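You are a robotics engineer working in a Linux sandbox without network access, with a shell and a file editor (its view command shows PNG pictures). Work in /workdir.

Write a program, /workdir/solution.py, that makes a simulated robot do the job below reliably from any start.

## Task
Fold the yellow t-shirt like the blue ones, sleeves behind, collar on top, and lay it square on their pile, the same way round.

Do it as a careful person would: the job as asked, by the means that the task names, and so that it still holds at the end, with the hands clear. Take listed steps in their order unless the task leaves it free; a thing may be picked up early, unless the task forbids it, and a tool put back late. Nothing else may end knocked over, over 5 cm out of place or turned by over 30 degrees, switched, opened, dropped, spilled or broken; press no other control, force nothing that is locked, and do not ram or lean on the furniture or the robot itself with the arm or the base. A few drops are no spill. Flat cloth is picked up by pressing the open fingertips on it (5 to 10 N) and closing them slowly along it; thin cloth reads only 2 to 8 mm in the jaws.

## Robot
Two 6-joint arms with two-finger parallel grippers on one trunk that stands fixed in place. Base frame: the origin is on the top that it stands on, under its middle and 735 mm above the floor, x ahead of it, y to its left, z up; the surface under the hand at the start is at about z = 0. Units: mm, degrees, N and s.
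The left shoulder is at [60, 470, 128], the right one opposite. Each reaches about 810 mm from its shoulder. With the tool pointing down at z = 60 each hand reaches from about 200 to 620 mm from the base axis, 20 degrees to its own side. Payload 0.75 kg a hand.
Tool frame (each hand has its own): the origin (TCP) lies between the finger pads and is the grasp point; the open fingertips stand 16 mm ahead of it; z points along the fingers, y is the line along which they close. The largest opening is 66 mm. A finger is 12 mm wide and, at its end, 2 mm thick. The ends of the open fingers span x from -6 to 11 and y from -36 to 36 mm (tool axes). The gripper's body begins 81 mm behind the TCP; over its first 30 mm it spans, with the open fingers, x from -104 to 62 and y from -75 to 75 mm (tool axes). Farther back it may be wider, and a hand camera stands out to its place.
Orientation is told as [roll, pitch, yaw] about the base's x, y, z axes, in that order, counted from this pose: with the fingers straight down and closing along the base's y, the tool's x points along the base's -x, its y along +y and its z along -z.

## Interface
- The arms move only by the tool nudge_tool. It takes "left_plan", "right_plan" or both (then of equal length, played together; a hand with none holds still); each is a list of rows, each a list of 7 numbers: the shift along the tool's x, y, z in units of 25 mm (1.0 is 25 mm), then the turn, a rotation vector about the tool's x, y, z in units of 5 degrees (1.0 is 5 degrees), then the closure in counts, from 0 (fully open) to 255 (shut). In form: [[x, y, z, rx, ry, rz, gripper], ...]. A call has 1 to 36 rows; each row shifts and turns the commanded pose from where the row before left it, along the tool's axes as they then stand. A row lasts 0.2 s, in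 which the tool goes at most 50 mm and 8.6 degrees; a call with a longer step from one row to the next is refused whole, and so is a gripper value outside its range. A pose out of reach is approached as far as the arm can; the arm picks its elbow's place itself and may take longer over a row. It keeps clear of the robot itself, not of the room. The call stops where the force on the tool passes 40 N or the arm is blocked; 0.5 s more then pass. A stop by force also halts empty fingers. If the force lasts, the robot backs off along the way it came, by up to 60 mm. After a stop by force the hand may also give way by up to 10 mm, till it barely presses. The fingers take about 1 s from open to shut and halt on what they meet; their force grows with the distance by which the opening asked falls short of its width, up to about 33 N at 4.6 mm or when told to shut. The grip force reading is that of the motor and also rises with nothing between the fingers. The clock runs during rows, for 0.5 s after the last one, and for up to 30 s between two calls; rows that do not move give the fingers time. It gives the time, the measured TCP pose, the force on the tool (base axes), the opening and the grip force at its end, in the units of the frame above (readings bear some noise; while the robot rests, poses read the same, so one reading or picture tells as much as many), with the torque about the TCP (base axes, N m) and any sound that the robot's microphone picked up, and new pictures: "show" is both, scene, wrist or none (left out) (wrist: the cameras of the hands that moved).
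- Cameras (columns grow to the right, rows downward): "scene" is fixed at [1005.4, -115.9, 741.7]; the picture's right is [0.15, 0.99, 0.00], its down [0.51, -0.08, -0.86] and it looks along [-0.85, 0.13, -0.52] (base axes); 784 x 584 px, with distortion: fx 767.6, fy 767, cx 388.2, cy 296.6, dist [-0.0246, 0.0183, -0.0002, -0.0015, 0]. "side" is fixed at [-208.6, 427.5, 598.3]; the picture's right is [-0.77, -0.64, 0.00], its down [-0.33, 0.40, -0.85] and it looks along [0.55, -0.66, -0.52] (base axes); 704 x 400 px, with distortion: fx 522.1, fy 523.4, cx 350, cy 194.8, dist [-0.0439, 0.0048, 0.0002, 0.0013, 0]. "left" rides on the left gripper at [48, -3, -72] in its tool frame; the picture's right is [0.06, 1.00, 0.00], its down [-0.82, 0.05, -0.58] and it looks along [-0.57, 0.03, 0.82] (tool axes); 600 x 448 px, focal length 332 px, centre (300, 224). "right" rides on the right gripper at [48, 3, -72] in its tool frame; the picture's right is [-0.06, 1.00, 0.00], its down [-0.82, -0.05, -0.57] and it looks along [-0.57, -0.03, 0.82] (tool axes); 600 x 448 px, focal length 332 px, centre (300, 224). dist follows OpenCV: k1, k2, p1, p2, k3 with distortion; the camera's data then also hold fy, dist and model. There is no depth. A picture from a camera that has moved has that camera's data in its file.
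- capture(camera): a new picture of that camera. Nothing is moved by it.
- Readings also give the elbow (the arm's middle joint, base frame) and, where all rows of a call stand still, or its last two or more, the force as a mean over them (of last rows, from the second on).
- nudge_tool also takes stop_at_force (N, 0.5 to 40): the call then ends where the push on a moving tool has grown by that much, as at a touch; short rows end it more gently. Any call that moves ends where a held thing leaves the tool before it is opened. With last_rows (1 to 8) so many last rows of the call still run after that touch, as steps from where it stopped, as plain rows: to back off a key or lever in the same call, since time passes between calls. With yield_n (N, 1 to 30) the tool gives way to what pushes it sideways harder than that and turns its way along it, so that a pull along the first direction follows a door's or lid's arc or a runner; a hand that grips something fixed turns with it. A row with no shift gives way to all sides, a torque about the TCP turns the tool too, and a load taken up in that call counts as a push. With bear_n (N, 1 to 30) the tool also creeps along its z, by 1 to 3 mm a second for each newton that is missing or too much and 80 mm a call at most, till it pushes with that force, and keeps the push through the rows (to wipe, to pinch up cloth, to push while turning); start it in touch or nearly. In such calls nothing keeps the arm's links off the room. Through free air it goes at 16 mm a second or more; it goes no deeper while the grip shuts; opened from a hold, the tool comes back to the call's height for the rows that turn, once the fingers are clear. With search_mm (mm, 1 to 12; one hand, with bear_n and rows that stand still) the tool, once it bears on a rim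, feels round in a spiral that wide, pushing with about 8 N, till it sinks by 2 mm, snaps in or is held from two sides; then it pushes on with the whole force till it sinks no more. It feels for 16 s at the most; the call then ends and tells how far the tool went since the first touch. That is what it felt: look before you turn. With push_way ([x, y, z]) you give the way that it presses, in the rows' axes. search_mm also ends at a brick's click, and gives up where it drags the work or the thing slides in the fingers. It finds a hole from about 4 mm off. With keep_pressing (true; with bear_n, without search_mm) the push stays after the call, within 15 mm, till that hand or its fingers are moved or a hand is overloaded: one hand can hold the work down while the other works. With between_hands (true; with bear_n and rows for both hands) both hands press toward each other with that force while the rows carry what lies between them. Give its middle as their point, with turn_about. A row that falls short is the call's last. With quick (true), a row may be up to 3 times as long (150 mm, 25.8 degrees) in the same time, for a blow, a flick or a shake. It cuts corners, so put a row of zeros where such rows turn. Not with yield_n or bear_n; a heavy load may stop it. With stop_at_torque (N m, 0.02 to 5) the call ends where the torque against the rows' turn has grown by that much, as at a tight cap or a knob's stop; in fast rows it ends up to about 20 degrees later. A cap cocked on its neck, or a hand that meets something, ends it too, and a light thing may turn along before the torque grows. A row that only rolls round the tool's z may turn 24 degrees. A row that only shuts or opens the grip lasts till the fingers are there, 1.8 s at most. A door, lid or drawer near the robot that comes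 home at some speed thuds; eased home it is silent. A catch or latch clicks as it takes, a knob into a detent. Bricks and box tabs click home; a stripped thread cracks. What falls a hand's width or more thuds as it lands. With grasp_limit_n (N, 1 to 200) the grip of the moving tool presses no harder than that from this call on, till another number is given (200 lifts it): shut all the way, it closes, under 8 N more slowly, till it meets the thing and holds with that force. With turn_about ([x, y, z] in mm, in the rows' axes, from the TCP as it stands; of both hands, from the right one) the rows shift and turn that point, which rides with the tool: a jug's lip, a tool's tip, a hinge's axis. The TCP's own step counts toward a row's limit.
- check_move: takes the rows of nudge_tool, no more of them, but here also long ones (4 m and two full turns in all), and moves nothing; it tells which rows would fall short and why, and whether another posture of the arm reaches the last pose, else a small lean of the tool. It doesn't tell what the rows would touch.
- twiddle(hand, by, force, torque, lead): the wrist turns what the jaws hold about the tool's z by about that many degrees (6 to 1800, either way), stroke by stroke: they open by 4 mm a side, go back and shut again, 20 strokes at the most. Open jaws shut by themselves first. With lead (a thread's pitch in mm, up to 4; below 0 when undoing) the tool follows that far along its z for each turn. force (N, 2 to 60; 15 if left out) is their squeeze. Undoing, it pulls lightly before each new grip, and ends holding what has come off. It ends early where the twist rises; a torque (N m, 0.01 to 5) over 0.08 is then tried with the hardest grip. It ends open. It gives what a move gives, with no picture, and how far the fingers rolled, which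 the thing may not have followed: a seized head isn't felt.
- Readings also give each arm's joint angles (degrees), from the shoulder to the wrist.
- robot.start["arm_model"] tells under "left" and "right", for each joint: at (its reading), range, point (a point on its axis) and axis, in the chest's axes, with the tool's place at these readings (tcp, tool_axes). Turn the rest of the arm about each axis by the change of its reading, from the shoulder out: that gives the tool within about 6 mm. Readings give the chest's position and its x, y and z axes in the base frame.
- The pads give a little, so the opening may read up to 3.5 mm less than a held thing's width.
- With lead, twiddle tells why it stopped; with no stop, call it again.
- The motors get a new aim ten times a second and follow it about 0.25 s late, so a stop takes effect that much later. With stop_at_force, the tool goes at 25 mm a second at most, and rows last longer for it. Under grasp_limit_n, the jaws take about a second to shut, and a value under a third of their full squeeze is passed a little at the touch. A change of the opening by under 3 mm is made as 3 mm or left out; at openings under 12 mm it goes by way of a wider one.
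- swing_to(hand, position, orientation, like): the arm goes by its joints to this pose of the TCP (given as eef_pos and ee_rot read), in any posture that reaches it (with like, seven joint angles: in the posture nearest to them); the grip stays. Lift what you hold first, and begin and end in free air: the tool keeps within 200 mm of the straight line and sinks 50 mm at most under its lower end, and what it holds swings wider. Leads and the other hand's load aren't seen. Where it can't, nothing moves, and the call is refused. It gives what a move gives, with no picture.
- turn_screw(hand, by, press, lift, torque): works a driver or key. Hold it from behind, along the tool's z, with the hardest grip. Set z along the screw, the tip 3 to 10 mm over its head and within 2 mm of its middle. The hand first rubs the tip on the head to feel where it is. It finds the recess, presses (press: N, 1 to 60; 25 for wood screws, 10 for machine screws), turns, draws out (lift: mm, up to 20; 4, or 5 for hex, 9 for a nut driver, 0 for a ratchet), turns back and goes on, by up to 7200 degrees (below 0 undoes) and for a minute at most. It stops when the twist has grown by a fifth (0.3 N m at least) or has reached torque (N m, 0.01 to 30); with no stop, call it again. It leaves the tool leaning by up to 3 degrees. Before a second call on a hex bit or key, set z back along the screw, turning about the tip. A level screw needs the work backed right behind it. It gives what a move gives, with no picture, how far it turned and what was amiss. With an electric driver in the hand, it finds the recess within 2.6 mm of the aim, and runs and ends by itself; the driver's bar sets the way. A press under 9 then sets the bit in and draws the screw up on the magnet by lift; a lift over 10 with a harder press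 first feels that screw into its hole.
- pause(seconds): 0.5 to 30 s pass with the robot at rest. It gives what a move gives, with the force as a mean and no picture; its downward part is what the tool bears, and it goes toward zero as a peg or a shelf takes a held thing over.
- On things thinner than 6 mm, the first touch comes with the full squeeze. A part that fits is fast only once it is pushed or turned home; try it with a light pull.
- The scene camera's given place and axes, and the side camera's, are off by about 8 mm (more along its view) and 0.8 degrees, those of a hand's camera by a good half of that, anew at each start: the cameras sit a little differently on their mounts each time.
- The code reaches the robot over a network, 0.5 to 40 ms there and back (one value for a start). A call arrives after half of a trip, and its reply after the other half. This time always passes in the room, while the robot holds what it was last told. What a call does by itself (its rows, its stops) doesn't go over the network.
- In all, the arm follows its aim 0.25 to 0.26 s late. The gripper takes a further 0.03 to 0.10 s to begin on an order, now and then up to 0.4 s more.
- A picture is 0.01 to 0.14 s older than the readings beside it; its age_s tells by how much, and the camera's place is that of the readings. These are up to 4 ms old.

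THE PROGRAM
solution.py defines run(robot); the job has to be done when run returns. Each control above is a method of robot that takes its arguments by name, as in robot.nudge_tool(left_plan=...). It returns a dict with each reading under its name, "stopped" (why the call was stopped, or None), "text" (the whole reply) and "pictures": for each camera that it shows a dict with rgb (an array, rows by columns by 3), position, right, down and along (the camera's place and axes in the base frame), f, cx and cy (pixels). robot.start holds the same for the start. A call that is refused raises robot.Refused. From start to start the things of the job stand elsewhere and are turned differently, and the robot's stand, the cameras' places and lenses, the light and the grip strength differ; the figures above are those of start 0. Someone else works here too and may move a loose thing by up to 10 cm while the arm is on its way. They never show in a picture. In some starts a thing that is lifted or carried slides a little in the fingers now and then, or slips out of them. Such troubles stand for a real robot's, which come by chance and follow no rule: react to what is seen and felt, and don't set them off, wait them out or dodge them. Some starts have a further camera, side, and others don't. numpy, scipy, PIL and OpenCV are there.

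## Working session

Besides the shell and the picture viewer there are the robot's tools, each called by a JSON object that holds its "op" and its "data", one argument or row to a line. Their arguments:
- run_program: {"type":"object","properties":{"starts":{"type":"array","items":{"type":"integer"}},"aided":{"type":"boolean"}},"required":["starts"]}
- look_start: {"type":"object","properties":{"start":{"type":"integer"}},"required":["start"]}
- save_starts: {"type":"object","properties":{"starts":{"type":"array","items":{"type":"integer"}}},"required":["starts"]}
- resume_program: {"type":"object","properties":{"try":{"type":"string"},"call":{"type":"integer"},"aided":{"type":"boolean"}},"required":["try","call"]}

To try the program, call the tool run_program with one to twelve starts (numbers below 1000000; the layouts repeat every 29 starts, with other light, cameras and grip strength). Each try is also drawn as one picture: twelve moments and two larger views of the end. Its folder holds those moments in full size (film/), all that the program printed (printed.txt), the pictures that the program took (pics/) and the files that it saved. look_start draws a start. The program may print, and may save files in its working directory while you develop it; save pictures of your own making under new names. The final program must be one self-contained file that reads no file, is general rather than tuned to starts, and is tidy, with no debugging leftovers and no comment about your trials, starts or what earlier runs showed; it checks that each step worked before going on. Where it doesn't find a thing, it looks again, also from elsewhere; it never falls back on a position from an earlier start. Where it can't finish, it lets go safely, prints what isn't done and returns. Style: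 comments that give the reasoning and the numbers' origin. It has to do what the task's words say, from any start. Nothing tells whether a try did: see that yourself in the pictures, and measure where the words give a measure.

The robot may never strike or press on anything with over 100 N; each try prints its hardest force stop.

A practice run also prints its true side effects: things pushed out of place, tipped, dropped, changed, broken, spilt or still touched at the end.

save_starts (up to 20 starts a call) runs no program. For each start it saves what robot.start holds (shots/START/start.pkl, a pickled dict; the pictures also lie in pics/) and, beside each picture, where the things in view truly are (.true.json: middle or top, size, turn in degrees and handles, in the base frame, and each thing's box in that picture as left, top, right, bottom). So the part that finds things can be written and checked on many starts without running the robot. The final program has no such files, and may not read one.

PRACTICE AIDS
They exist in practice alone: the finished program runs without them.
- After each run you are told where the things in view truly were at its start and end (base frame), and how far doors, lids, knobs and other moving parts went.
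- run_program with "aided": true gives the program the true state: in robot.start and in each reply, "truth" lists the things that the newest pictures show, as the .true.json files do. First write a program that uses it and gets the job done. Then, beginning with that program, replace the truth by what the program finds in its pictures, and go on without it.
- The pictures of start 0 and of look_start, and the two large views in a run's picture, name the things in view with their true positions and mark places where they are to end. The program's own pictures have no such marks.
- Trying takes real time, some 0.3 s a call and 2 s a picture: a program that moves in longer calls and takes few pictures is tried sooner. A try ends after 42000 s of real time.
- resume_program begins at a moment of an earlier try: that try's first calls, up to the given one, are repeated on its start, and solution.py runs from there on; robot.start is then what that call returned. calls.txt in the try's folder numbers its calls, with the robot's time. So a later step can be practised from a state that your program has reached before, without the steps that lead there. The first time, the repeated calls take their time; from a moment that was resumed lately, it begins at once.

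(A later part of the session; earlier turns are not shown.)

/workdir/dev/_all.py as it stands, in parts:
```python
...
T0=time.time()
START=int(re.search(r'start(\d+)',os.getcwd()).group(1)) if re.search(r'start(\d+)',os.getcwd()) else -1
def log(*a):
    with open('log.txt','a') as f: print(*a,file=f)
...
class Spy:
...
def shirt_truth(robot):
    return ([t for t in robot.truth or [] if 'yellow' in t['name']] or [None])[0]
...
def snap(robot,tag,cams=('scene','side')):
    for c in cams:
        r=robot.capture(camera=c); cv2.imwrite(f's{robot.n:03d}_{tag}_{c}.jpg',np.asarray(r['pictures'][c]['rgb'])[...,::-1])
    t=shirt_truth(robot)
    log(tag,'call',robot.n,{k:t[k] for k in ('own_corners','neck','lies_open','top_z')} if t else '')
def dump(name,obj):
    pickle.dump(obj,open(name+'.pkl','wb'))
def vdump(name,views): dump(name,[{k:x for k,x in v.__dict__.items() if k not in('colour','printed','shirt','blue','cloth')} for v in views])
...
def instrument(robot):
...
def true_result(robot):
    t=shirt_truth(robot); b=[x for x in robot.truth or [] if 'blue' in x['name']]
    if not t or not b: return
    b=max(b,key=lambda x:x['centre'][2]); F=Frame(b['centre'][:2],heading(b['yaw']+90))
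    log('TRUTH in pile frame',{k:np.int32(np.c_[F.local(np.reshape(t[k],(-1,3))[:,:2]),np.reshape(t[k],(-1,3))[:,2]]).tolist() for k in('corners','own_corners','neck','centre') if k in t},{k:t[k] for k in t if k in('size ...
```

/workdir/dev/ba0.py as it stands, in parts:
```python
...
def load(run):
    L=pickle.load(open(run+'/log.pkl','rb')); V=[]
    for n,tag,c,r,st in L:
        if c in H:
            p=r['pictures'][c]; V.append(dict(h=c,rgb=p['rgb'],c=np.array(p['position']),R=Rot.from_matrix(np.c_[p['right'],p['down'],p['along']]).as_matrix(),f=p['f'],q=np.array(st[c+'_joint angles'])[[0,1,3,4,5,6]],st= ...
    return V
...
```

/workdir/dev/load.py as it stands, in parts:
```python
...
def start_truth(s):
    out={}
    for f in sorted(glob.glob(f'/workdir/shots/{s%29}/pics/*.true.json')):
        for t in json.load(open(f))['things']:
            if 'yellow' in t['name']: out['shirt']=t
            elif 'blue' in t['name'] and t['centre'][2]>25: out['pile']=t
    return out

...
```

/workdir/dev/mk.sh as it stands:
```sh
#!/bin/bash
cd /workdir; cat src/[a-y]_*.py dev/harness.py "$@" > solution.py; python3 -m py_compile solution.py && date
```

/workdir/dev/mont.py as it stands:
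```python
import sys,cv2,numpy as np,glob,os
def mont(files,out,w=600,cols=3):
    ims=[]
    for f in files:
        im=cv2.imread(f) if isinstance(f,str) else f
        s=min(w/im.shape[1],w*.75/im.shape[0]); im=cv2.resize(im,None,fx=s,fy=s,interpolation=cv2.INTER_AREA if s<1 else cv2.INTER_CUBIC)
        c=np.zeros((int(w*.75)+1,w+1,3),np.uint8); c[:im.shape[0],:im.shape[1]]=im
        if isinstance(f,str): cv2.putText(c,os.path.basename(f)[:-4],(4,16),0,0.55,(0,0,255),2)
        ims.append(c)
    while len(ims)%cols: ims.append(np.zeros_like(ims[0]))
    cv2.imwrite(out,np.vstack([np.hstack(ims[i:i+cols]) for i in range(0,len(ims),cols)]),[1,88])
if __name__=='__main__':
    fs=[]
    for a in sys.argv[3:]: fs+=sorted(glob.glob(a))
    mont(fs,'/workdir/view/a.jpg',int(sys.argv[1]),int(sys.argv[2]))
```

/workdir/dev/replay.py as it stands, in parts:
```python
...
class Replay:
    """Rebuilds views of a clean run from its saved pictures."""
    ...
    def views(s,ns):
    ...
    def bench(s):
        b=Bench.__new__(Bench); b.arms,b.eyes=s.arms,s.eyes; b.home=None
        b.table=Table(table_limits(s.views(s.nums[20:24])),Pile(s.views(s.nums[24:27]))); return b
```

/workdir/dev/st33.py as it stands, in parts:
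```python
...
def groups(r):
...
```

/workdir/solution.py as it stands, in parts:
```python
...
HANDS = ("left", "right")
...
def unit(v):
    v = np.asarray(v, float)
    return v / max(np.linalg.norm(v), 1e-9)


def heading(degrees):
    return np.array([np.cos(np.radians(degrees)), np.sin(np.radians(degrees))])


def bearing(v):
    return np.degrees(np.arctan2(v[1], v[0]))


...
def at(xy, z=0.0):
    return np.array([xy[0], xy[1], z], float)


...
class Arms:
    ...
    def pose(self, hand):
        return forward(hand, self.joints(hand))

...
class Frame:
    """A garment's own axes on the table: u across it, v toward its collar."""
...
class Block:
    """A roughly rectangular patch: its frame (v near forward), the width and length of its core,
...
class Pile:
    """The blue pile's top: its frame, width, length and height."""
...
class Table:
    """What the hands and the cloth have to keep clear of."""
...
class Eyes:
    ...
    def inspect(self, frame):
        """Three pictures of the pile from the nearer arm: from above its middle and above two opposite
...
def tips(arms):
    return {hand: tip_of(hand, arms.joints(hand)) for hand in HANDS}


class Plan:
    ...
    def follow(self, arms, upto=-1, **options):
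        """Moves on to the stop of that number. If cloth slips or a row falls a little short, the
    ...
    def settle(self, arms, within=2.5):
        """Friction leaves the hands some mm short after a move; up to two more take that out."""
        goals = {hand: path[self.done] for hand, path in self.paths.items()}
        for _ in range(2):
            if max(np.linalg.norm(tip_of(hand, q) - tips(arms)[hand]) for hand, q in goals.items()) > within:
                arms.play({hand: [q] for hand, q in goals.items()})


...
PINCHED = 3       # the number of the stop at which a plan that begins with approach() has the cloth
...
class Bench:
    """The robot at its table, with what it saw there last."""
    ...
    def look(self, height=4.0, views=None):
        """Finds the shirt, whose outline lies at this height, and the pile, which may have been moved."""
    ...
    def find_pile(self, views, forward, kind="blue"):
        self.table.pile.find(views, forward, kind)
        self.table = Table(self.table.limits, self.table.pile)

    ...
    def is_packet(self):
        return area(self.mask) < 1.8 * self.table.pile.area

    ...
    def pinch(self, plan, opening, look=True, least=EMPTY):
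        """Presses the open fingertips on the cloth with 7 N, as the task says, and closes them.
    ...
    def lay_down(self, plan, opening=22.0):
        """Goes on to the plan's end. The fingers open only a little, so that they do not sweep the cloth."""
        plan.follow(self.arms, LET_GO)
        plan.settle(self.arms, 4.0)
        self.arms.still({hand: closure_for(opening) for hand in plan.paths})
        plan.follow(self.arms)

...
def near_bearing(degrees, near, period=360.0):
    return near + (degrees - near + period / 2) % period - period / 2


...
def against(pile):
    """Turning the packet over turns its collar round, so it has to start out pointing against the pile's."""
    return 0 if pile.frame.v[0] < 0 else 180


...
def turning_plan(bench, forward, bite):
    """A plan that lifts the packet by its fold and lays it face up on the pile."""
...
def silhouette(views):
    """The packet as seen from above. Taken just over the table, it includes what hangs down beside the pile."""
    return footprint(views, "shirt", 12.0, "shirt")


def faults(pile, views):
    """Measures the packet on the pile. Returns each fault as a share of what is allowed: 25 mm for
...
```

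View /workdir/view/b.jpg

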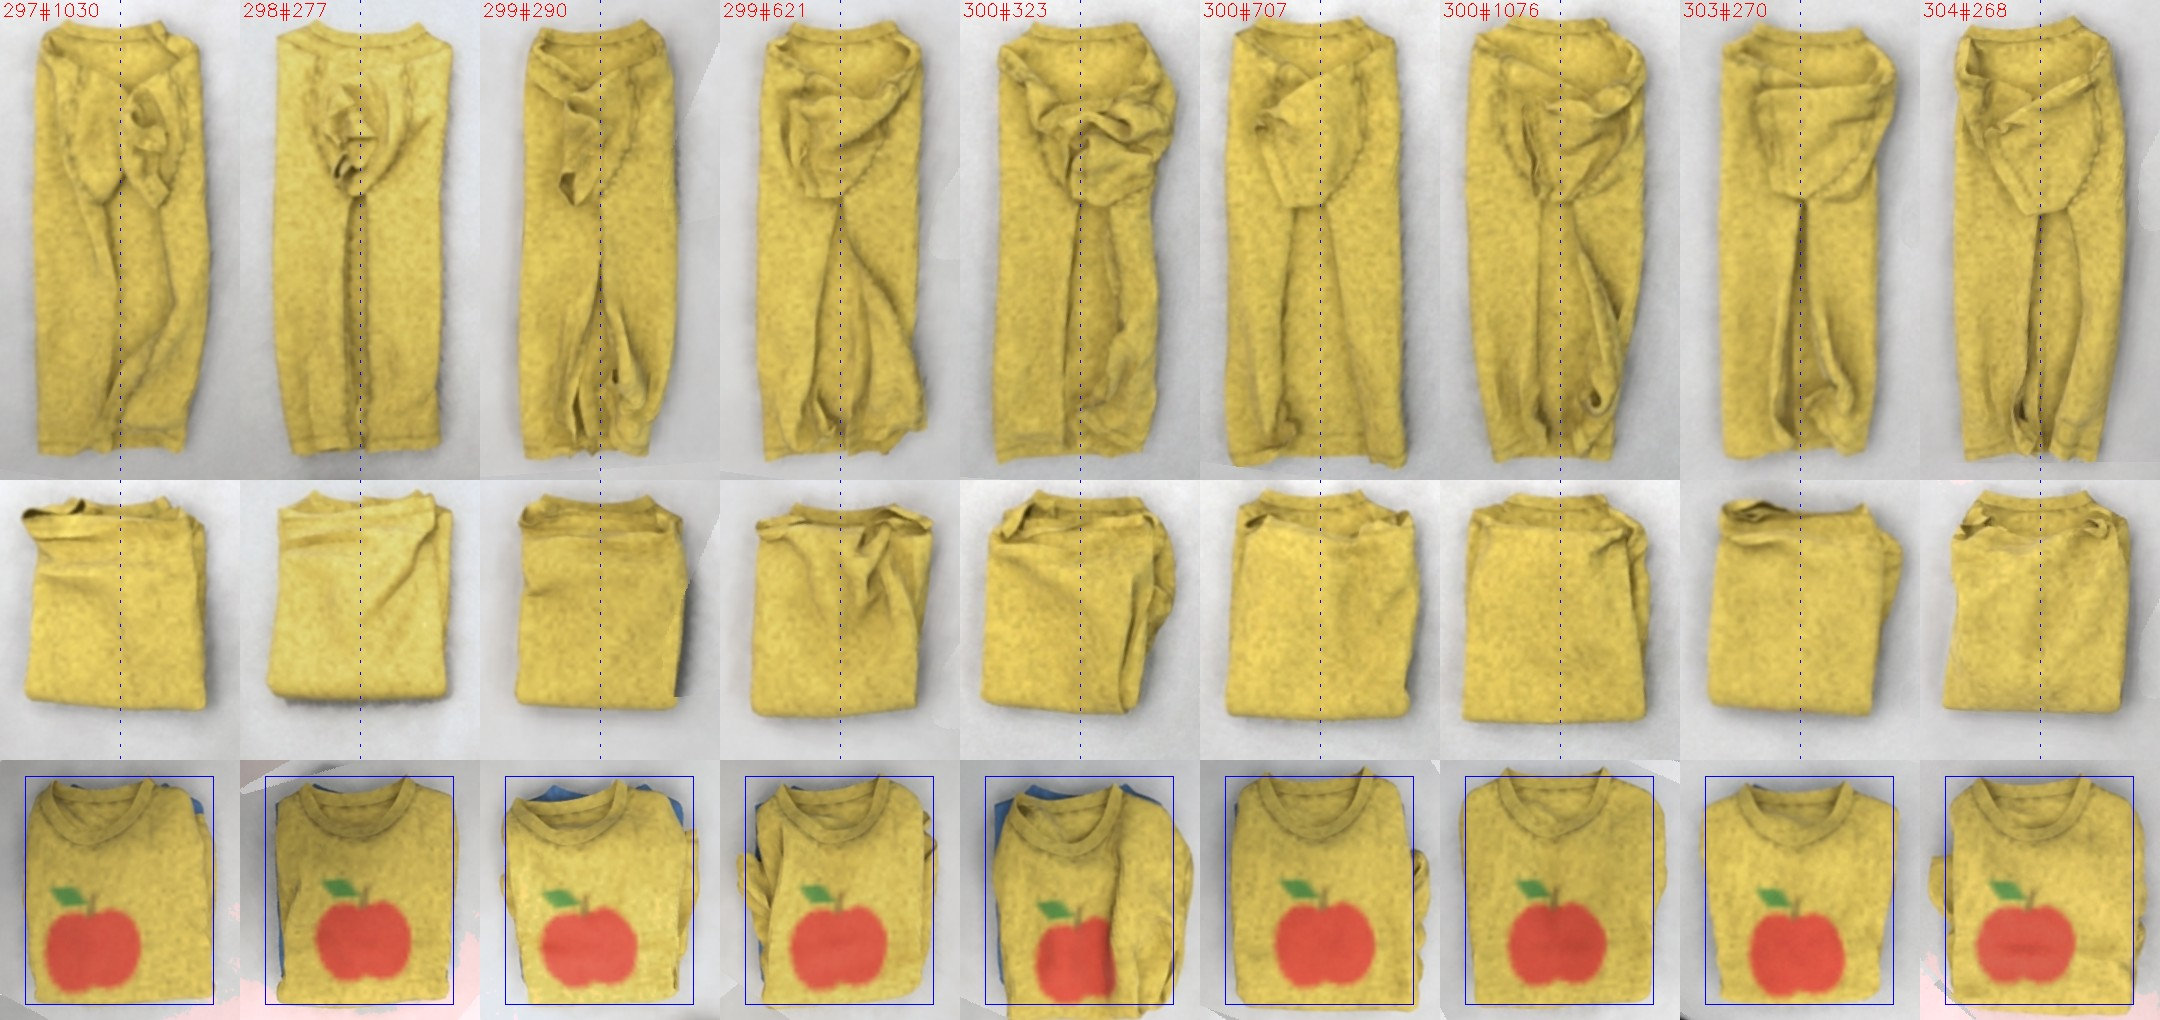

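View /workdir/view/a.jpg

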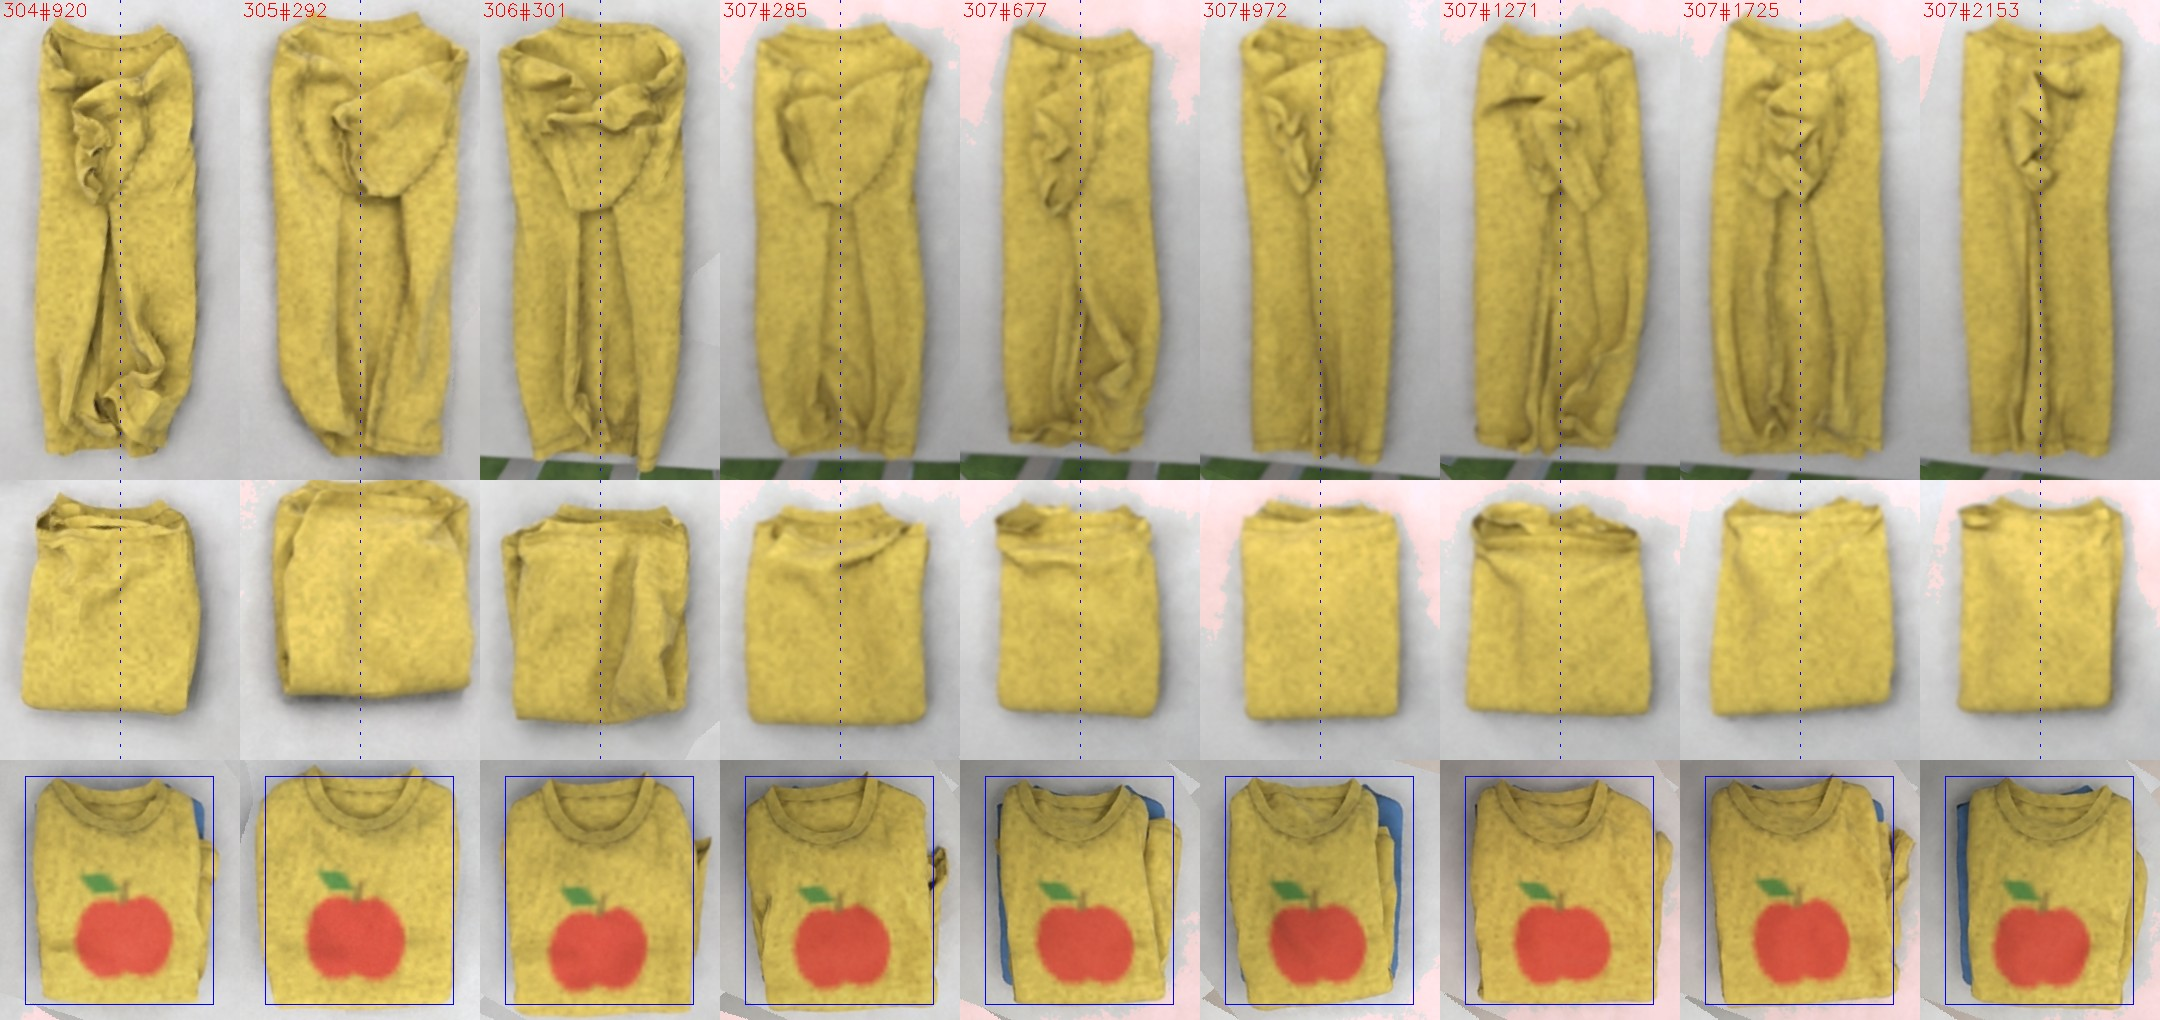

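```bash
cd /workdir; for s in 296 307; do awk '$1>150 && $1<275' runs/033_start$s/calls.txt | awk '{printf "%s:%s:%s ", $1,$2,substr($4,1,1)}' | fold -w 200; echo; echo; done; cat dev/b.py; ls dev/x*.py dev/r*.py; cat dev/x.py; sed -n '/development harness/,$p' runs/032_start194/solution.py | sed -n '/^def true_result/,$p' | head -60; python3 - <<'E'
import sys; sys.path.insert(0,'dev')
from load import *
for s in range(29):
    t=start_truth(s)['pile']; print(s,np.int32(t['centre'][:2]),round(near_bearing(t['yaw']+90,90)),end=' | ')
E
```

```text
151:269.5:n 152:271.7:n 153:278.9:n 154:278.9:c 155:278.9:c 156:280.7:n 157:280.7:c 158:280.8:c 159:290.5:n 160:291.5:n 161:291.5:c 162:291.7:c 163:293.4:n 164:294.1:n 165:294.9:n 166:295.7:n 167:296.
6:n 168:298.1:n 169:302.5:n 170:303.5:n 171:304.2:n 172:305.4:n 173:307.5:n 174:315.4:n 175:317.2:n 176:317.2:c 177:317.2:c 178:319.1:n 179:319.1:c 180:319.2:c 181:326.5:n 182:328.3:n 183:329.0:n 184:
329.8:n 185:333.1:n 186:335.1:n 187:338.6:n 188:338.6:c 189:345.8:n 190:345.9:c 191:347.2:n 192:347.2:c 193:357.1:n 194:359.0:n 195:359.9:n 196:365.6:n 197:367.6:n 198:369.8:n 199:369.9:c 200:375.4:n 
201:375.5:c 202:377.0:n 203:377.1:c 204:383.0:n 205:384.4:n 206:385.1:n 207:388.1:n 208:389.8:n 209:392.5:n 210:392.5:c 211:398.1:n 212:398.2:c 213:399.7:n 214:399.8:c 215:405.3:n 216:405.3:c 217:405.
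4:c 218:406.7:n 219:407.4:n 220:408.2:n 221:409.1:n 222:414.6:n 223:422.5:n 224:423.9:n 225:424.6:n 226:425.4:n 227:428.7:n 228:429.5:n 229:430.2:n 230:431.1:n 231:432.8:n 232:440.7:n 233:443.0:n 234:
443.0:c 235:443.1:c 236:444.8:n 237:444.9:c 238:444.9:c 239:454.0:n 240:455.1:n 241:456.2:n 242:457.8:n 243:459.4:n 244:461.0:n 245:462.5:n 246:469.9:n 247:469.9:c 248:475.6:n 249:475.6:c 250:476.9:n 
251:477.0:c 252:480.9:n 253:482.2:n 254:484.2:n 255:485.1:n 256:485.9:n 257:487.2:n 258:488.0:n 259:489.7:n 260:493.8:n 261:493.9:c 262:499.5:n 263:499.5:c 264:500.9:n 265:500.9:c 266:505.8:n 267:507.
1:n 268:508.8:n 269:509.6:n 270:510.9:n 271:511.7:n 272:513.4:n 273:516.7:n 274:516.7:c 

151:251.1:n 152:252.7:n 153:258.0:n 154:258.1:c 155:258.1:c 156:259.8:n 157:259.9:c 158:259.9:c 159:269.4:n 160:270.7:n 161:270.7:c 162:270.8:c 163:272.2:n 164:272.9:n 165:273.7:n 166:274.4:n 167:275.
3:n 168:276.2:n 169:278.6:n 170:283.5:n 171:284.2:n 172:285.1:n 173:287.0:n 174:289.1:n 175:297.0:n 176:298.1:n 177:298.2:c 178:298.2:c 179:299.9:n 180:300.0:c 181:300.0:c 182:307.9:n 183:309.6:n 184:
310.4:n 185:313.9:n 186:315.8:n 187:318.5:n 188:318.5:c 189:319.9:n 190:319.9:c 191:324.8:n 192:324.9:c 193:334.1:n 194:335.8:n 195:336.6:n 196:340.0:n 197:341.9:n 198:344.5:n 199:344.5:c 200:345.9:n 
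201:346.0:c 202:351.9:n 203:352.0:c 204:360.6:n 205:361.9:n 206:362.7:n 207:365.6:n 208:367.3:n 209:369.4:n 210:369.4:c 211:370.8:n 212:370.8:c 213:376.8:n 214:376.8:c 215:386.3:n 216:386.3:c 217:386.
4:c 218:387.7:n 219:388.7:n 220:389.4:n 221:390.3:n 222:391.2:n 223:393.0:n 224:399.3:n 225:400.0:n 226:400.8:n 227:405.1:n 228:405.9:n 229:406.7:n 230:408.7:n 231:410.6:n 232:418.4:n 233:419.2:n 234:
419.2:c 235:419.2:c 236:421.0:n 237:421.0:c 238:421.0:c 239:429.9:n 240:430.7:n 241:431.8:n 242:433.3:n 243:434.9:n 244:436.4:n 245:437.9:n 246:441.8:n 247:441.8:c 248:443.2:n 249:443.2:c 250:449.1:n 
251:449.2:c 252:454.2:n 253:455.5:n 254:457.6:n 255:458.3:n 256:459.1:n 257:460.2:n 258:460.9:n 259:461.6:n 260:463.6:n 261:466.8:n 262:466.9:c 263:468.2:n 264:468.2:c 265:474.2:n 266:474.3:c 267:479.
3:n 268:480.6:n 269:482.7:n 270:483.4:n 271:484.6:n 272:485.3:n 273:487.0:n 274:490.3:n 

import sys,re
# b.py RUN starts... : one short token per event
run=sys.argv[1]
for s in sys.argv[2:]:
    out=[]
    for l in open(f'/workdir/runs/{run}_start{s}/log.txt'):
        w=l.split()
        if not w: continue
        k=w[0]
        if k=='LOOK': st=w[2]; out.append(f"| {w[1]}{ {'open_out':'o','fold_side':'S','fold_in_half':'H','stack':'P','bring_back':'B'}.get(st,st)}"+('^' if int(w[8])>12 else '')+(f' {w[10]}x{w[11]}' if st in('fold_in_half','fold_side') else ''))
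        elif k=='FIT_FLAT' and st=='open_out': out.append('m%.0f'%float(w[-2]))
        elif k=='HOLD' and w[2]!='None': out.append(w[1]+(w[2] if int(w[2])>200 else ''))
        elif k=='PULL_TAUT': out.append('w'+w[1])
        elif k=='FETCH': out.append('FETCH')
        elif k=='TROUBLE': out.append('!'+re.sub(r"(the shirt|the|is|was|a) ","",re.search(r'''\(['"](.*)['"]\)''',l)[1])[:22].replace('pinch came up ',''))
        elif k=='PUSHING_PLAN': out.append('push')
        elif k=='FAULTS': out.append(f'[{w[1]}x{w[2]} '+' '.join(x for x in w[3:] if float(re.sub('[a-z]','',x))>.8)+']')
        elif k=='BULGE': out.append('b%d/%d'%tuple(map(float,re.findall(r'-?[\d.]+',l)[:2])))
        elif k=='FELT': out.append('felt%.0f/%.0f'%(float(w[1]),float(w[2])))
        elif k=='END': out.append('min'+w[4])
        elif 'passed its limit' in l: out.append('STOP')
        elif 'left the tool' in l: out.append('slip')
        elif k=='Traceback': out.append('CRASH')
    print(f'== {s}',' '.join(out))
dev/reg.py
dev/reg2.py
dev/reg3.py
dev/reg4.py
dev/replay.py
dev/x.py
dev/x031.py
dev/x032.py
CAP=95
_ft,_wb,_fh=feel_top,worst_bulge,find_hem
def feel_top(b):
    _ft(b); log('FELT',b.table.pile.top,2)
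def worst_bulge(*a): r=_wb(*a); log('BULGE',np.round(r)); return r
def find_hem(*a): r=_fh(*a); log('HEM',round(min(r[1],999),1)); return r
def true_result(robot):
    t=shirt_truth(robot); b=[x for x in robot.truth or [] if 'blue' in x['name']]
    if not t or not b: return
    b=max(b,key=lambda x:x['centre'][2]); F=Frame(b['centre'][:2],heading(b['yaw']+90))
    log('TRUTH in pile frame',{k:np.int32(np.c_[F.local(np.reshape(t[k],(-1,3))[:,:2]),np.reshape(t[k],(-1,3))[:,2]]).tolist() for k in('corners','own_corners','neck','centre') if k in t},{k:t[k] for k in t if k in('size','top_z','lies_open','yaw')})
real_run=run
class Cap(BaseException): pass
def run(robot):
    robot=Spy(robot); instrument(robot); G=globals(); n=[0]
    ready,fa,hp,pinch=Bench.get_ready,faults,hanging_plan,Bench.pinch
    def ready2(b):
        ready(b); p=b.table.pile; log('PILE',p.frame.origin.round(),round(bearing(p.frame.v)),p.width,p.length,p.height,b.table.limits.tolist()); log('TRUE',blue(robot))
        os.makedirs('/workdir/cal',exist_ok=True); pickle.dump((b.arms.zero_error,b.arms.mount_error,b.eyes.fingers),open(f'/workdir/cal/{START}.pkl','wb'))
    def fa2(pile,views):
        n[0]+=1; vdump(f'v_laid{n[0]}',views); dump(f'pile{n[0]}',{**pile.__dict__,'frame':(pile.frame.origin,pile.frame.v)}); log(f'MEASURE laid{n[0]} call',robot.n,'min',round((time.time()-T0)/60))
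        r=fa(pile,views); b=Block(footprint(views,'shirt',12.,'shirt'),pile.frame.v); log('FAULTS',round(b.width),round(b.length),' '.join(f"{k}{v:.2f}" for k,v in zip('col pile size edge out sq smooth'.split(),r.values()))); true_result(robot); return r
    def hp2(b,grips,laying,ordered):
        r=hp(b,grips,laying,ordered); log('HOLD',('side' if isinstance(laying,SidewaysLaying) else 'hem' if laying.by_hem else 'tips'),r and round(r.cost)); return r
    def pinch2(*a,**k):
        if time.time()-T0>CAP*60: raise Cap()
        return pinch(*a,**k)
    Bench.get_ready=ready2; G['faults']=fa2; G['hanging_plan']=hp2; Bench.pinch=pinch2
    try: real_run(robot)
    except Cap: log('CAPPED')
    except Exception: log(traceback.format_exc()); raise
    log('END call',robot.n,'min',round((time.time()-T0)/60),blue(robot))
CAP=100
CAP=95
_ft,_wb,_fh,_st=feel_top,worst_bulge,find_hem,stack
def feel_top(b):
    _ft(b); log('FELT',b.table.pile.top,2)
def worst_bulge(*a): r=_wb(*a); log('BULGE',np.round(r)); return r
def find_hem(*a): r=_fh(*a); log('HEM',round(min(r[1],999),1)); return r
ALLOWANCES=(.85,)
def bring_back(b): b.home=None
def pat(bench,u0,u1,z):
    pile,arms=bench.table.pile,bench.arms; closing=bearing(pile.frame.v); v=44-pile.length/2
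    ways=[]
    for side in (-1,1):
        a,b=pile.frame.place([(side*u0,v),(side*u1,v)])
        ways.append([stop(a,pile.top+HOVER,closing,0,FIRM),stop(a,pile.top+50,closing,0,LEVEL),stop(a,pile.top+z,closing,0,LEVEL),stop(b,pile.top+z,closing,0,LEVEL),stop(b,pile.top+55,closing,0,LEVEL),stop(b,pile.top+HOVER,closing,0,FIRM)])
    plan=bench.plan(ways); log('PAT',u0,u1,z,round(plan.cost))
    bench.go_to_start(plan)
    plan.follow(arms,1,closure={h:closure_for(44) for h in plan.paths})
    plan.follow(arms,2,step=12.); plan.settle(arms); log('TIPS',{h:t.round() for h,t in tips(arms).items()})
    plan.follow(arms,3,step=6.); plan.follow(arms)
def stack(bench,forward):
    _st(bench,forward); pile=bench.table.pile; robot=bench.arms.robot
    try: faults(pile,bench.eyes.inspect(pile.frame))
    except Trouble: return
    snap(robot,'before',('scene',))
    try:
        if START%3==0: pat(bench,45,45,12); pat(bench,65,65,12)
        elif START%3==1: pat(bench,45,70,15)
        else: pat(bench,45,90,22)
    except Trouble: bench.let_go()
    travel(bench.arms,{h:REST_POSE for h in HANDS}); snap(robot,'after',('scene',))
0 [ 271 -322] 35 | 1 [315 444] 172 | Traceback (most recent call last):
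  File "<stdin>", line 4, in <module>
KeyError: 'pile'
```

```bash
cd /workdir; sed -n '/^class Arms/,/^class View/p' src/a_arm.py; for r in 012 013 014 015 016 017 018; do d=$(ls -d runs/${r}_*); echo $d $(stat -c %y $d/solution.py | cut -c6-19) $(stat -c %y $d/printed.txt | cut -c6-19) $(wc -l < $d/calls.txt) $(grep -c "^  c" $d/log.txt); done; grep -h "^hang\|^HANG\|TRUTH in" runs/027_start11[6-9]/log.txt | cut -c1-330 | head -20
```

```text
class Arms:
    """Moves the hands by their true poses: the readings plus each joint's zero error."""

    def __init__(self, robot):
        self.robot = robot
        self.state = robot.start
        self.zero_error = {hand: np.zeros(6) for hand in HANDS}
        self.mount_error = {hand: np.zeros(6) for hand in HANDS}
        self.closure = {hand: 0 for hand in HANDS}

    def read_pose(self, hand):
        axes = Rotation.from_euler("xyz", self.state[hand + "_ee_rot"], degrees=True).as_matrix()
        return np.array(self.state[hand + "_eef_pos"], float), axes @ FINGERS_DOWN

    def joints(self, hand):
        return inverse(hand, *self.read_pose(hand)) + self.zero_error[hand]

    def pose(self, hand):
        return forward(hand, self.joints(hand))

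    def width(self, hand):
        return self.state[hand + "_width"]

    def rows(self, hand, path, closure):
        """Rows that lead along a path of true joint angles. They start from the measured
        pose, so that sag and friction never add up from one call to the next."""
        p, axes = self.read_pose(hand)
        rows = []
        for q, count in zip(path, np.broadcast_to(closure, len(path))):
            new_p, new_axes = forward(hand, q - self.zero_error[hand])
            step = np.r_[axes.T @ (new_p - p) / 25, turn_between(axes, new_axes) / 5]
            rows.append([float(v) for v in step] + [int(count)])
            p, axes = new_p, new_axes
        return rows

    def call(self, rows, **options):
        """Plays rows, 36 to a call. Tells whether they all ran."""
        for first in range(0, len(next(iter(rows.values()))), 36):
            plans = {hand + "_plan": plan[first:first + 36] for hand, plan in rows.items()}
            self.state = self.robot.nudge_tool(**plans, **options)
            for hand in rows:
                self.closure[hand] = plans[hand + "_plan"][-1][6]
            if self.state["stopped"] or "out of reach" in self.state["text"]:
                return False
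        return True

    def met_something(self):
        """Whether the last call ended on a force or a blocked arm."""
        return any(word in (self.state["stopped"] or "") for word in ("force", "block"))

    def play(self, paths, closure=None, step=45.0, **options):
        """Moves hands together through lists of joint angles. Rows are put in between
        where a step would be longer than step mm or than a row's 8.6 degrees."""
        paths = {hand: [self.joints(hand)] + list(path) for hand, path in paths.items()}
        fine = {hand: [] for hand in paths}
        for i in range(len(next(iter(paths.values()))) - 1):
            for parts in itertools.count(1):
                legs = {hand: np.linspace(path[i], path[i + 1], parts + 1) for hand, path in paths.items()}
                poses = [[forward(hand, q - self.zero_error[hand]) for q in leg] for hand, leg in legs.items()]
                if all(np.linalg.norm(b[0] - a[0]) <= step and np.linalg.norm(turn_between(a[1], b[1])) <= 8.0
                       for leg in poses for a, b in zip(leg, leg[1:])):
                    break
            for hand, leg in legs.items():
                fine[hand].extend(leg[1:])
        closure = closure or {}
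        return self.call({hand: self.rows(hand, path, closure.get(hand, self.closure[hand]))
                          for hand, path in fine.items()}, **options)

    def line(self, goals, step=40.0, **options):
        """Moves hands together on straight lines to tool poses."""
        now = {hand: self.pose(hand) for hand in goals}
        parts = int(max(max(np.linalg.norm(p - now[hand][0]) / step,
                            np.linalg.norm(turn_between(now[hand][1], axes)) / 7.5)
                        for hand, (p, axes) in goals.items())) + 1
        return self.play({hand: [inverse(hand, now[hand][0] + (p - now[hand][0]) * t, blend(now[hand][1], axes, t))
                                 for t in np.linspace(0, 1, parts + 1)[1:]]
                          for hand, (p, axes) in goals.items()}, **options)

    def still(self, closures, count=1, **options):
        """Rows that stand still and only set the fingers."""
        return self.call({hand: [[0.0] * 6 + [int(c)] for c in np.broadcast_to(closure, count)]
                          for hand, closure in closures.items()}, **options)

    def shoot(self, hand):
        return View(self, hand, self.robot.capture(camera=hand)["pictures"][hand])


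class View:
runs/012_start4 01-03 06:12:26 01-03 06:12:27 114 15
runs/013_start19 01-03 06:27:39 01-03 06:27:40 117 16
runs/014_start0 01-03 06:43:48 01-03 06:43:49 303 0
runs/015_start19 01-03 06:52:26 01-03 06:52:27 139 35
runs/016_start4 01-03 06:57:13 01-03 06:57:14 102 11
runs/017_start4 01-03 07:02:01 01-03 07:02:01 94 3
runs/018_start19 01-03 07:02:34 01-03 07:02:34 154 46
HANG_AND_LAY [160.  15.] 0 (1.9s)
HANG_AND_LAY [520.  15.] 170 (1.2s)
HANG {'left': array([353.1, -52.2, 270.7]), 'right': array([ 392.5, -168.5,  268.7])}
hang call 257 {'own_corners': [[354.0, -61.0, 91.0], [378.0, -147.0, 92.0], [384.0, -106.0, 187.0], [361.0, -87.0, 140.0]], 'neck': [387.0, -116.0, 80.0], 'lies_open': 0.09, 'top_z': 294.0}
TRUTH in pile frame {'corners': [[-54, 89, 54], [-88, -120, 58], [74, -122, 65], [98, 73, 48]], 'own_corners': [[-58, 70, 50], [48, 52, 49], [-1, -15, 67], [-23, 23, 48]], 'neck': [[13, 86, 44]], 'centre': [[0, -29, 56]]} {'top_z': 80.0, 'lies_open': 0.26}
TRUTH in pile frame {'corners': [[-54, 89, 54], [-81, -126, 58], [74, -122, 65], [76, 83, 51]], 'own_corners': [[-58, 70, 51], [43, 52, 49], [-2, -14, 67], [-23, 23, 47]], 'neck': [[10, 88, 49]], 'centre': [[0, -30, 56]]} {'top_z': 82.0, 'lies_open': 0.26}
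HANG_AND_LAY [130.   0.] 0 (1.2s)
HANG_AND_LAY [560.   0.] 180 (1.1s)
HANG_AND_LAY [570.   0.] 180 (0.9s)
HANG_AND_LAY [550.   0.] 180 (1.3s)
HANG_AND_LAY [560.   0.] 180 (1.1s)
HANG_AND_LAY [130.   0.] 0 (1.5s)
HANG_AND_LAY [560.   0.] 180 (1.4s)
HANG_AND_LAY [130.   0.] 0 (1.5s)
HANG_AND_LAY [570.   0.] 180 (1.3s)
HANG_AND_LAY [510.  15.] 170 (1.3s)
HANG_AND_LAY [319. -25.] 100 (1.2s)
HANG_AND_LAY [520.  15.] 170 (1.6s)
HANG_AND_LAY [80.  0.] 0 (1.4s)
HANG_AND_LAY [120. -15.] 0 (1.3s)
```

```bash
cd /workdir; cp solution.py solution_v9.py; cat > dev/mkstate.py <<'E'
from st33 import *
# mkstate.py RUN START CALL : bench state at that call, from the last survey and the last blue inspection
run,s,call=sys.argv[1],int(sys.argv[2]),int(sys.argv[3]); d=f'/workdir/runs/{run}_start{s}'
r=Replay(d); b=r.bench(); p=b.table.pile
k=sum(1 for l in open(d+'/calls.txt') if 'capture' in l and int(l.split()[0])<=call); last=r.nums[k-1]
G=[(k,t) for k,t in groups(r) if t[-1]<=last]
S=[t for k,t in G if k=='S'][-1]; vs=r.views(S); b.look(4.,vs)
if b.is_packet() and Block(b.mask,heading(against(p))).length<300: b.look(12.,vs)
if G[-1][0]=='I': b.find_pile(r.views(G[-1][1]),p.frame.v)
fwd=Block(b.mask,heading(against(p))).frame.v
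print(last,G[-1],p.frame.origin,bearing(p.frame.v),bearing(fwd),Block(b.mask,fwd).length)
pickle.dump(dict(cal=(b.arms.zero_error,b.arms.mount_error,b.eyes.fingers),limits=b.table.limits,pile={**p.__dict__,'frame':(p.frame.origin,p.frame.v)},bench={k:getattr(b,k) for k in('mask','outline','printed','height')},fwd=fwd),open(f'/workdir/cal/state{s}_{call}.pkl','wb'))
E
cat > dev/y.py <<'E'
def restore(robot,call):
    st=pickle.load(open(f'/workdir/cal/state{START}_{call}.pkl','rb')); robot=Spy(robot); instrument(robot); b=Bench(robot)
    b.arms.zero_error,b.arms.mount_error,b.eyes.fingers=st['cal']; p=Pile.__new__(Pile); p.__dict__.update(st['pile']); p.frame=Frame(*p.frame)
    b.table=Table(st['limits'],p); b.__dict__.update(st['bench']); p.top=43.; return robot,b,st['fwd']
def probe(b,tag,cams=('scene',)):
    robot=b.arms.robot; snap(robot,tag,[c for c in cams if c in ('scene',)+HANDS or c in SIDECAM]); t=shirt_truth(robot); T=tips(b.arms); u=b.table.pile.frame.u*-1
    a,c=sorted(T.values(),key=lambda p:p[:2]@u); m=(a+c)/2; u=unit(at(c-a))
    if t: log('PROBE',tag,'apart %.0f dz %.0f'%(np.linalg.norm(c-a),c[2]-a[2]),'hem u',((np.array(t['own_corners'][:2])-m)@u).round(),'z',(np.array(t['own_corners'][:2])-m)[:,2].round(),'neck u %.0f z %.0f'%((np.ravel(t['neck'])-m)@u,(np.ravel(t['neck'])-m)[2]),'lean',{h[0]:round(np.degrees(np.arcsin(b.arms.pose(h)[1][:,2]@u))) for h in HANDS})
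SIDECAM=()
def measure(b):
    p=b.table.pile; views=b.eyes.inspect(p.frame); vdump('v_laid1',views); dump('pile1',{**p.__dict__,'frame':(p.frame.origin,p.frame.v)})
    r=faults(p,views); k=Block(silhouette(views),p.frame.v); log('FAULTS',round(k.width),round(k.length),' '.join(f"{k}{v:.2f}" for k,v in zip('col pile size edge out sq smooth'.split(),r.values()))); true_result(b.arms.robot); log('END min',round((time.time()-T0)/60,1))
E
cat > dev/y1.py <<'E'
def run(robot):
    robot,b,fwd=restore(robot,214); arms=b.arms; bite=24
    plan=turning_plan(b,fwd,bite+8); b.pinch(plan,bite+24,look=False); probe(b,'pinched',('scene','left','right'))
    plan.follow(arms,PINCHED+2); probe(b,'lifted')
    plan.follow(arms,PINCHED+3); plan.settle(arms); probe(b,'over')
    plan.follow(arms,PINCHED+4); probe(b,'touch')
    plan.follow(arms,PINCHED+5); probe(b,'low')
    b.lay_down(plan,28.); measure(b)
E
cd dev; python3 mkstate.py 033 296 214 & python3 mkstate.py 033 307 214; wait; cd ..; bash dev/mk.sh dev/y.py dev/y1.py
```

```text
249 ('I', [244, 247, 249]) [ 248.8 -140.4] 10.674714491394521 -179.50774077451783 210.0
248 ('I', [244, 246, 248]) [243.6 166.7] -169.50630894351278 4.747400634943044 207.0
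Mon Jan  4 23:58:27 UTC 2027
```

{"op": "resume_program", "data": {
  "try": "033_start296",
  "call": 214,
  "aided": true
}}

```text
start 296: the program ran to its end; ended at 447 s after 28 calls; force stops 0; side effects: tee pile was pushed out of place; picture: runs/034_start296/film.png
truly, at the start (base frame, mm): yellow t-shirt middle [280.0, 38.0, 31.0], its own corners (two of the hem, then the upper outer ends) [[310.0, 54.0, 8.0], [284.0, 57.0, 1.0], [211.0, 116.0, 1.0], [319.0, -57.0, 2.0]], the middle of its top edge [239.0, 16.0, 2.0], 22% lying open; folded blue t-shirt middle [416.0, 303.0, 31.0], turned 93.0 degrees; folded blue t-shirt middle [413.0, 305.0, 10.0], turned 92.0 degrees
truly, at the end (base frame, mm): yellow t-shirt middle [256.0, 169.0, 57.0], its own corners (two of the hem, then the upper outer ends) [[197.0, 80.0, 52.0], [194.0, 182.0, 46.0], [206.0, 175.0, 58.0], [197.0, 197.0, 60.0]], the middle of its top edge [125.0, 161.0, 42.0], 30% lying open; folded blue t-shirt middle [244.0, 168.0, 31.0], turned 100.0 degrees; folded blue t-shirt middle [250.0, 165.0, 10.0], turned 100.0 degrees
```

```bash
cd /workdir; d=$(ls -dt runs/*/ | head -1); echo $d; grep -v "^  c" $d/log.txt | cut -c1-300; ls $d
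```

```text
runs/034_start296/
TURNING_PLAN 115 (2.0s)
PLAN 115 {'left': array([330.,  16.]), 'right': array([338., -70.])}
PINCH r w7.4 tip[342. -67.   7.] tilt[34.  1.] el107 l w7.4 tip[333.  12.   6.] tilt[25. -0.] el93
pinched call 9 {'own_corners': [[508.0, -41.0, 10.0], [499.0, -4.0, 19.0], [435.0, -5.0, 9.0], [446.0, 41.0, 16.0]], 'neck': [537.0, -4.0, 2.0], 'lies_open': 0.23, 'top_z': 47.0}
PROBE pinched apart 79 dz 1 hem u [33. -5.] z [ 3. 12.] neck u -1 z -5 lean {'l': 25, 'r': -34}
lifted call 11 {'own_corners': [[516.0, -89.0, 115.0], [525.0, -11.0, 102.0], [499.0, -2.0, 141.0], [505.0, 28.0, 128.0]], 'neck': [485.0, -29.0, 51.0], 'lies_open': 0.09, 'top_z': 301.0}
PROBE lifted apart 82 dz 16 hem u [75. -1.] z [-154. -167.] neck u 13 z -218 lean {'l': 28, 'r': -31}
over call 15 {'own_corners': [[109.0, 87.0, 100.0], [109.0, 167.0, 107.0], [99.0, 158.0, 146.0], [91.0, 183.0, 125.0]], 'neck': [65.0, 158.0, 61.0], 'lies_open': 0.09, 'top_z': 301.0}
PROBE over apart 94 dz -6 hem u [ 56. -23.] z [-177. -170.] neck u -21 z -216 lean {'l': 22, 'r': -32}
touch call 17 {'own_corners': [[156.0, 83.0, 67.0], [158.0, 160.0, 64.0], [151.0, 152.0, 108.0], [143.0, 174.0, 83.0]], 'neck': [117.0, 142.0, 22.0], 'lies_open': 0.1, 'top_z': 260.0}
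PROBE touch apart 97 dz 8 hem u [ 65. -10.] z [-170. -173.] neck u 1 z -215 lean {'l': 23, 'r': -34}
low call 19 {'own_corners': [[183.0, 77.0, 46.0], [171.0, 171.0, 45.0], [179.0, 168.0, 53.0], [172.0, 190.0, 51.0]], 'neck': [113.0, 157.0, 2.0], 'lies_open': 0.25, 'top_z': 112.0}
PROBE low apart 96 dz 4 hem u [ 82. -13.] z [-47. -48.] neck u -7 z -91 lean {'l': 16, 'r': -42}
FAULTS 175 235 col0.32 pile0.00 size0.80 edge0.77 out1.47 sq0.72 smooth0.69
TRUTH in pile frame {'corners': [[-82, 104, 45], [-81, -104, 67], [73, -114, 64], [83, 108, 48]], 'own_corners': [[-78, 61, 52], [22, 46, 46], [13, 36, 58], [36, 41, 60]], 'neck': [[13, 118, 42]], 'centre': [[-1, -11, 57]]} {'top_z': 85.0, 'lies_open': 0.3}
END min 25.6
calls.txt
film
film.png
log.txt
pics
pile1.pkl
printed.txt
s007_pinched_scene.jpg
s008_pinched_left.jpg
s009_pinched_right.jpg
s011_lifted_scene.jpg
s015_over_scene.jpg
s017_touch_scene.jpg
s019_low_scene.jpg
solution.py
v_laid1.pkl
```

```bash
cd /workdir; cat > dev/sn.py <<'E'
import glob,sys,cv2,numpy as np
ims=[]
for d in sys.argv[1:]:
  for f in sorted(glob.glob(f'runs/{d}*/s0*.jpg')):
    im=cv2.imread(f); b,g,r=im.astype(int).transpose(2,0,1); m=(r>1.5*b+10)&(g>1.3*b)&(r>=g)&(r>90); m=cv2.morphologyEx(np.uint8(m),cv2.MORPH_OPEN,np.ones((5,5)))
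    y,x=[int(np.median(a)) for a in np.nonzero(m)] if m.any() else (300,400); h=115 if 'scene' in f else 220
    im=cv2.copyMakeBorder(im,h,h,h,h,0)[max(y-15,0):max(y-15,0)+2*h,x:x+2*h]; im=cv2.resize(im,(400,400),interpolation=cv2.INTER_CUBIC); cv2.putText(im,d+f.split('/')[-1][4:-4],(3,18),0,.6,(0,0,255),2); ims.append(im)
  fs=sorted(glob.glob(f'runs/{d}*/pics/*.png'),key=lambda f:int(f.split('/')[-1].split('_')[0])); ims.append(cv2.imread(fs[-2])[48:,100:500])
while len(ims)%4: ims.append(ims[0]*0)
cv2.imwrite('view/a.jpg',np.vstack([np.hstack(ims[i:i+4]) for i in range(0,len(ims),4)]),[1,88])
E
python3 dev/sn.py 034; grep "^  c" runs/034*/log.txt | cut -c1-220
```

```text
  c1 t=405.7 (+405.7 sim, 4 real) 16  l:[331, 19, 123] F[6, -9, 2] w65.5 r:[343, -79, 131] F[1, 0, 4] w65.9 
  c2 t=406.9 (+1.2 sim, 2 real) 3  l:[332, 18, 62] F[1, -2, 5] w47.5 r:[339, -79, 50] F[1, 1, 4] w47.9 
  c3 t=407.6 (+0.7 sim, 6 real) 1  l:[329, 20, 32] F[1, -2, 4] w47.7 r:[342, -78, 31] F[2, 1, 4] w47.9 
  c4 t=408.4 (+0.8 sim, 8 real) 1  l:[330, 18, 23] F[0, -1, 7] w47.5 r:[344, -77, 22] F[1, 0, 8] w47.5 
  c5 t=409.3 (+0.9 sim, 12 real) 2 {'bear_n': 7.0} l:[331, 18, 22] F[-2, 2, 10] w47.5 r:[344, -77, 22] F[-1, -1, 10] w47.5 
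  c6 t=414.9 (+5.6 sim, 70 real) 1 {'bear_n': 7.0} l:[333, 16, 21] F[-5, 7, 11] w7.4 r:[346, -75, 21] F[-2, -4, 10] w7.4 
  c10 t=419.0 (+4.1 sim, 52 real) 17  l:[474, 29, 277] F[2, -2, -4] w6.8 r:[483, -64, 293] F[-10, -8, -7] w6.5 
  c12 t=424.2 (+5.2 sim, 68 real) 23  l:[95, 188, 293] F[2, -8, 3] w6.8 r:[112, 90, 295] F[-4, -12, -7] w6.5 
  c13 t=424.9 (+0.7 sim, 9 real) 1  l:[94, 195, 293] F[-2, -3, -4] w6.8 r:[108, 91, 294] F[0, 13, 5] w6.5 
  c14 t=425.7 (+0.8 sim, 11 real) 1  l:[94, 194, 290] F[-1, -1, -7] w6.8 r:[108, 90, 288] F[4, 25, 7] w6.5 
  c16 t=427.0 (+1.3 sim, 18 real) 3  l:[141, 202, 242] F[2, -6, 6] w6.8 r:[155, 93, 256] F[-2, 4, 1] w6.5 
  c18 t=429.2 (+2.2 sim, 35 real) 8  l:[280, 230, 98] F[-7, -2, -2] w6.8 r:[293, 119, 106] F[-10, -7, -1] w6.5 
  c20 t=430.4 (+1.2 sim, 20 real) 3  l:[332, 235, 73] F[-6, 0, 1] w6.8 r:[345, 125, 74] F[-1, 4, 3] w6.5 
  c21 t=431.4 (+1.0 sim, 9 real) 1  l:[333, 239, 72] F[-9, 4, -2] w27.7 r:[363, 116, 75] F[2, 1, 3] w28.4 
  c22 t=432.9 (+1.5 sim, 14 real) 5  l:[343, 238, 171] F[0, 0, -5] w27.7 r:[356, 125, 157] F[12, 14, -1] w28.4 
  c23 t=440.3 (+7.4 sim, 5 real) 33  l:[348, 287, 369] F[0, 0, -7] w65.9 r:[339, -401, 342] F[6, 1, 5] w66.1 
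  c25 t=446.0 (+5.7 sim, 4 real) 25  l:[233, 159, 366] F[-4, 2, -3] w65.9 r:[336, -402, 345] F[-4, -2, -7] w66.1 
  c27 t=447.4 (+1.4 sim, 1 real) 4  l:[142, 41, 366] F[-5, 13, -11] w65.9 r:[340, -397, 342] F[-4, -2, -4] w66.1 
```

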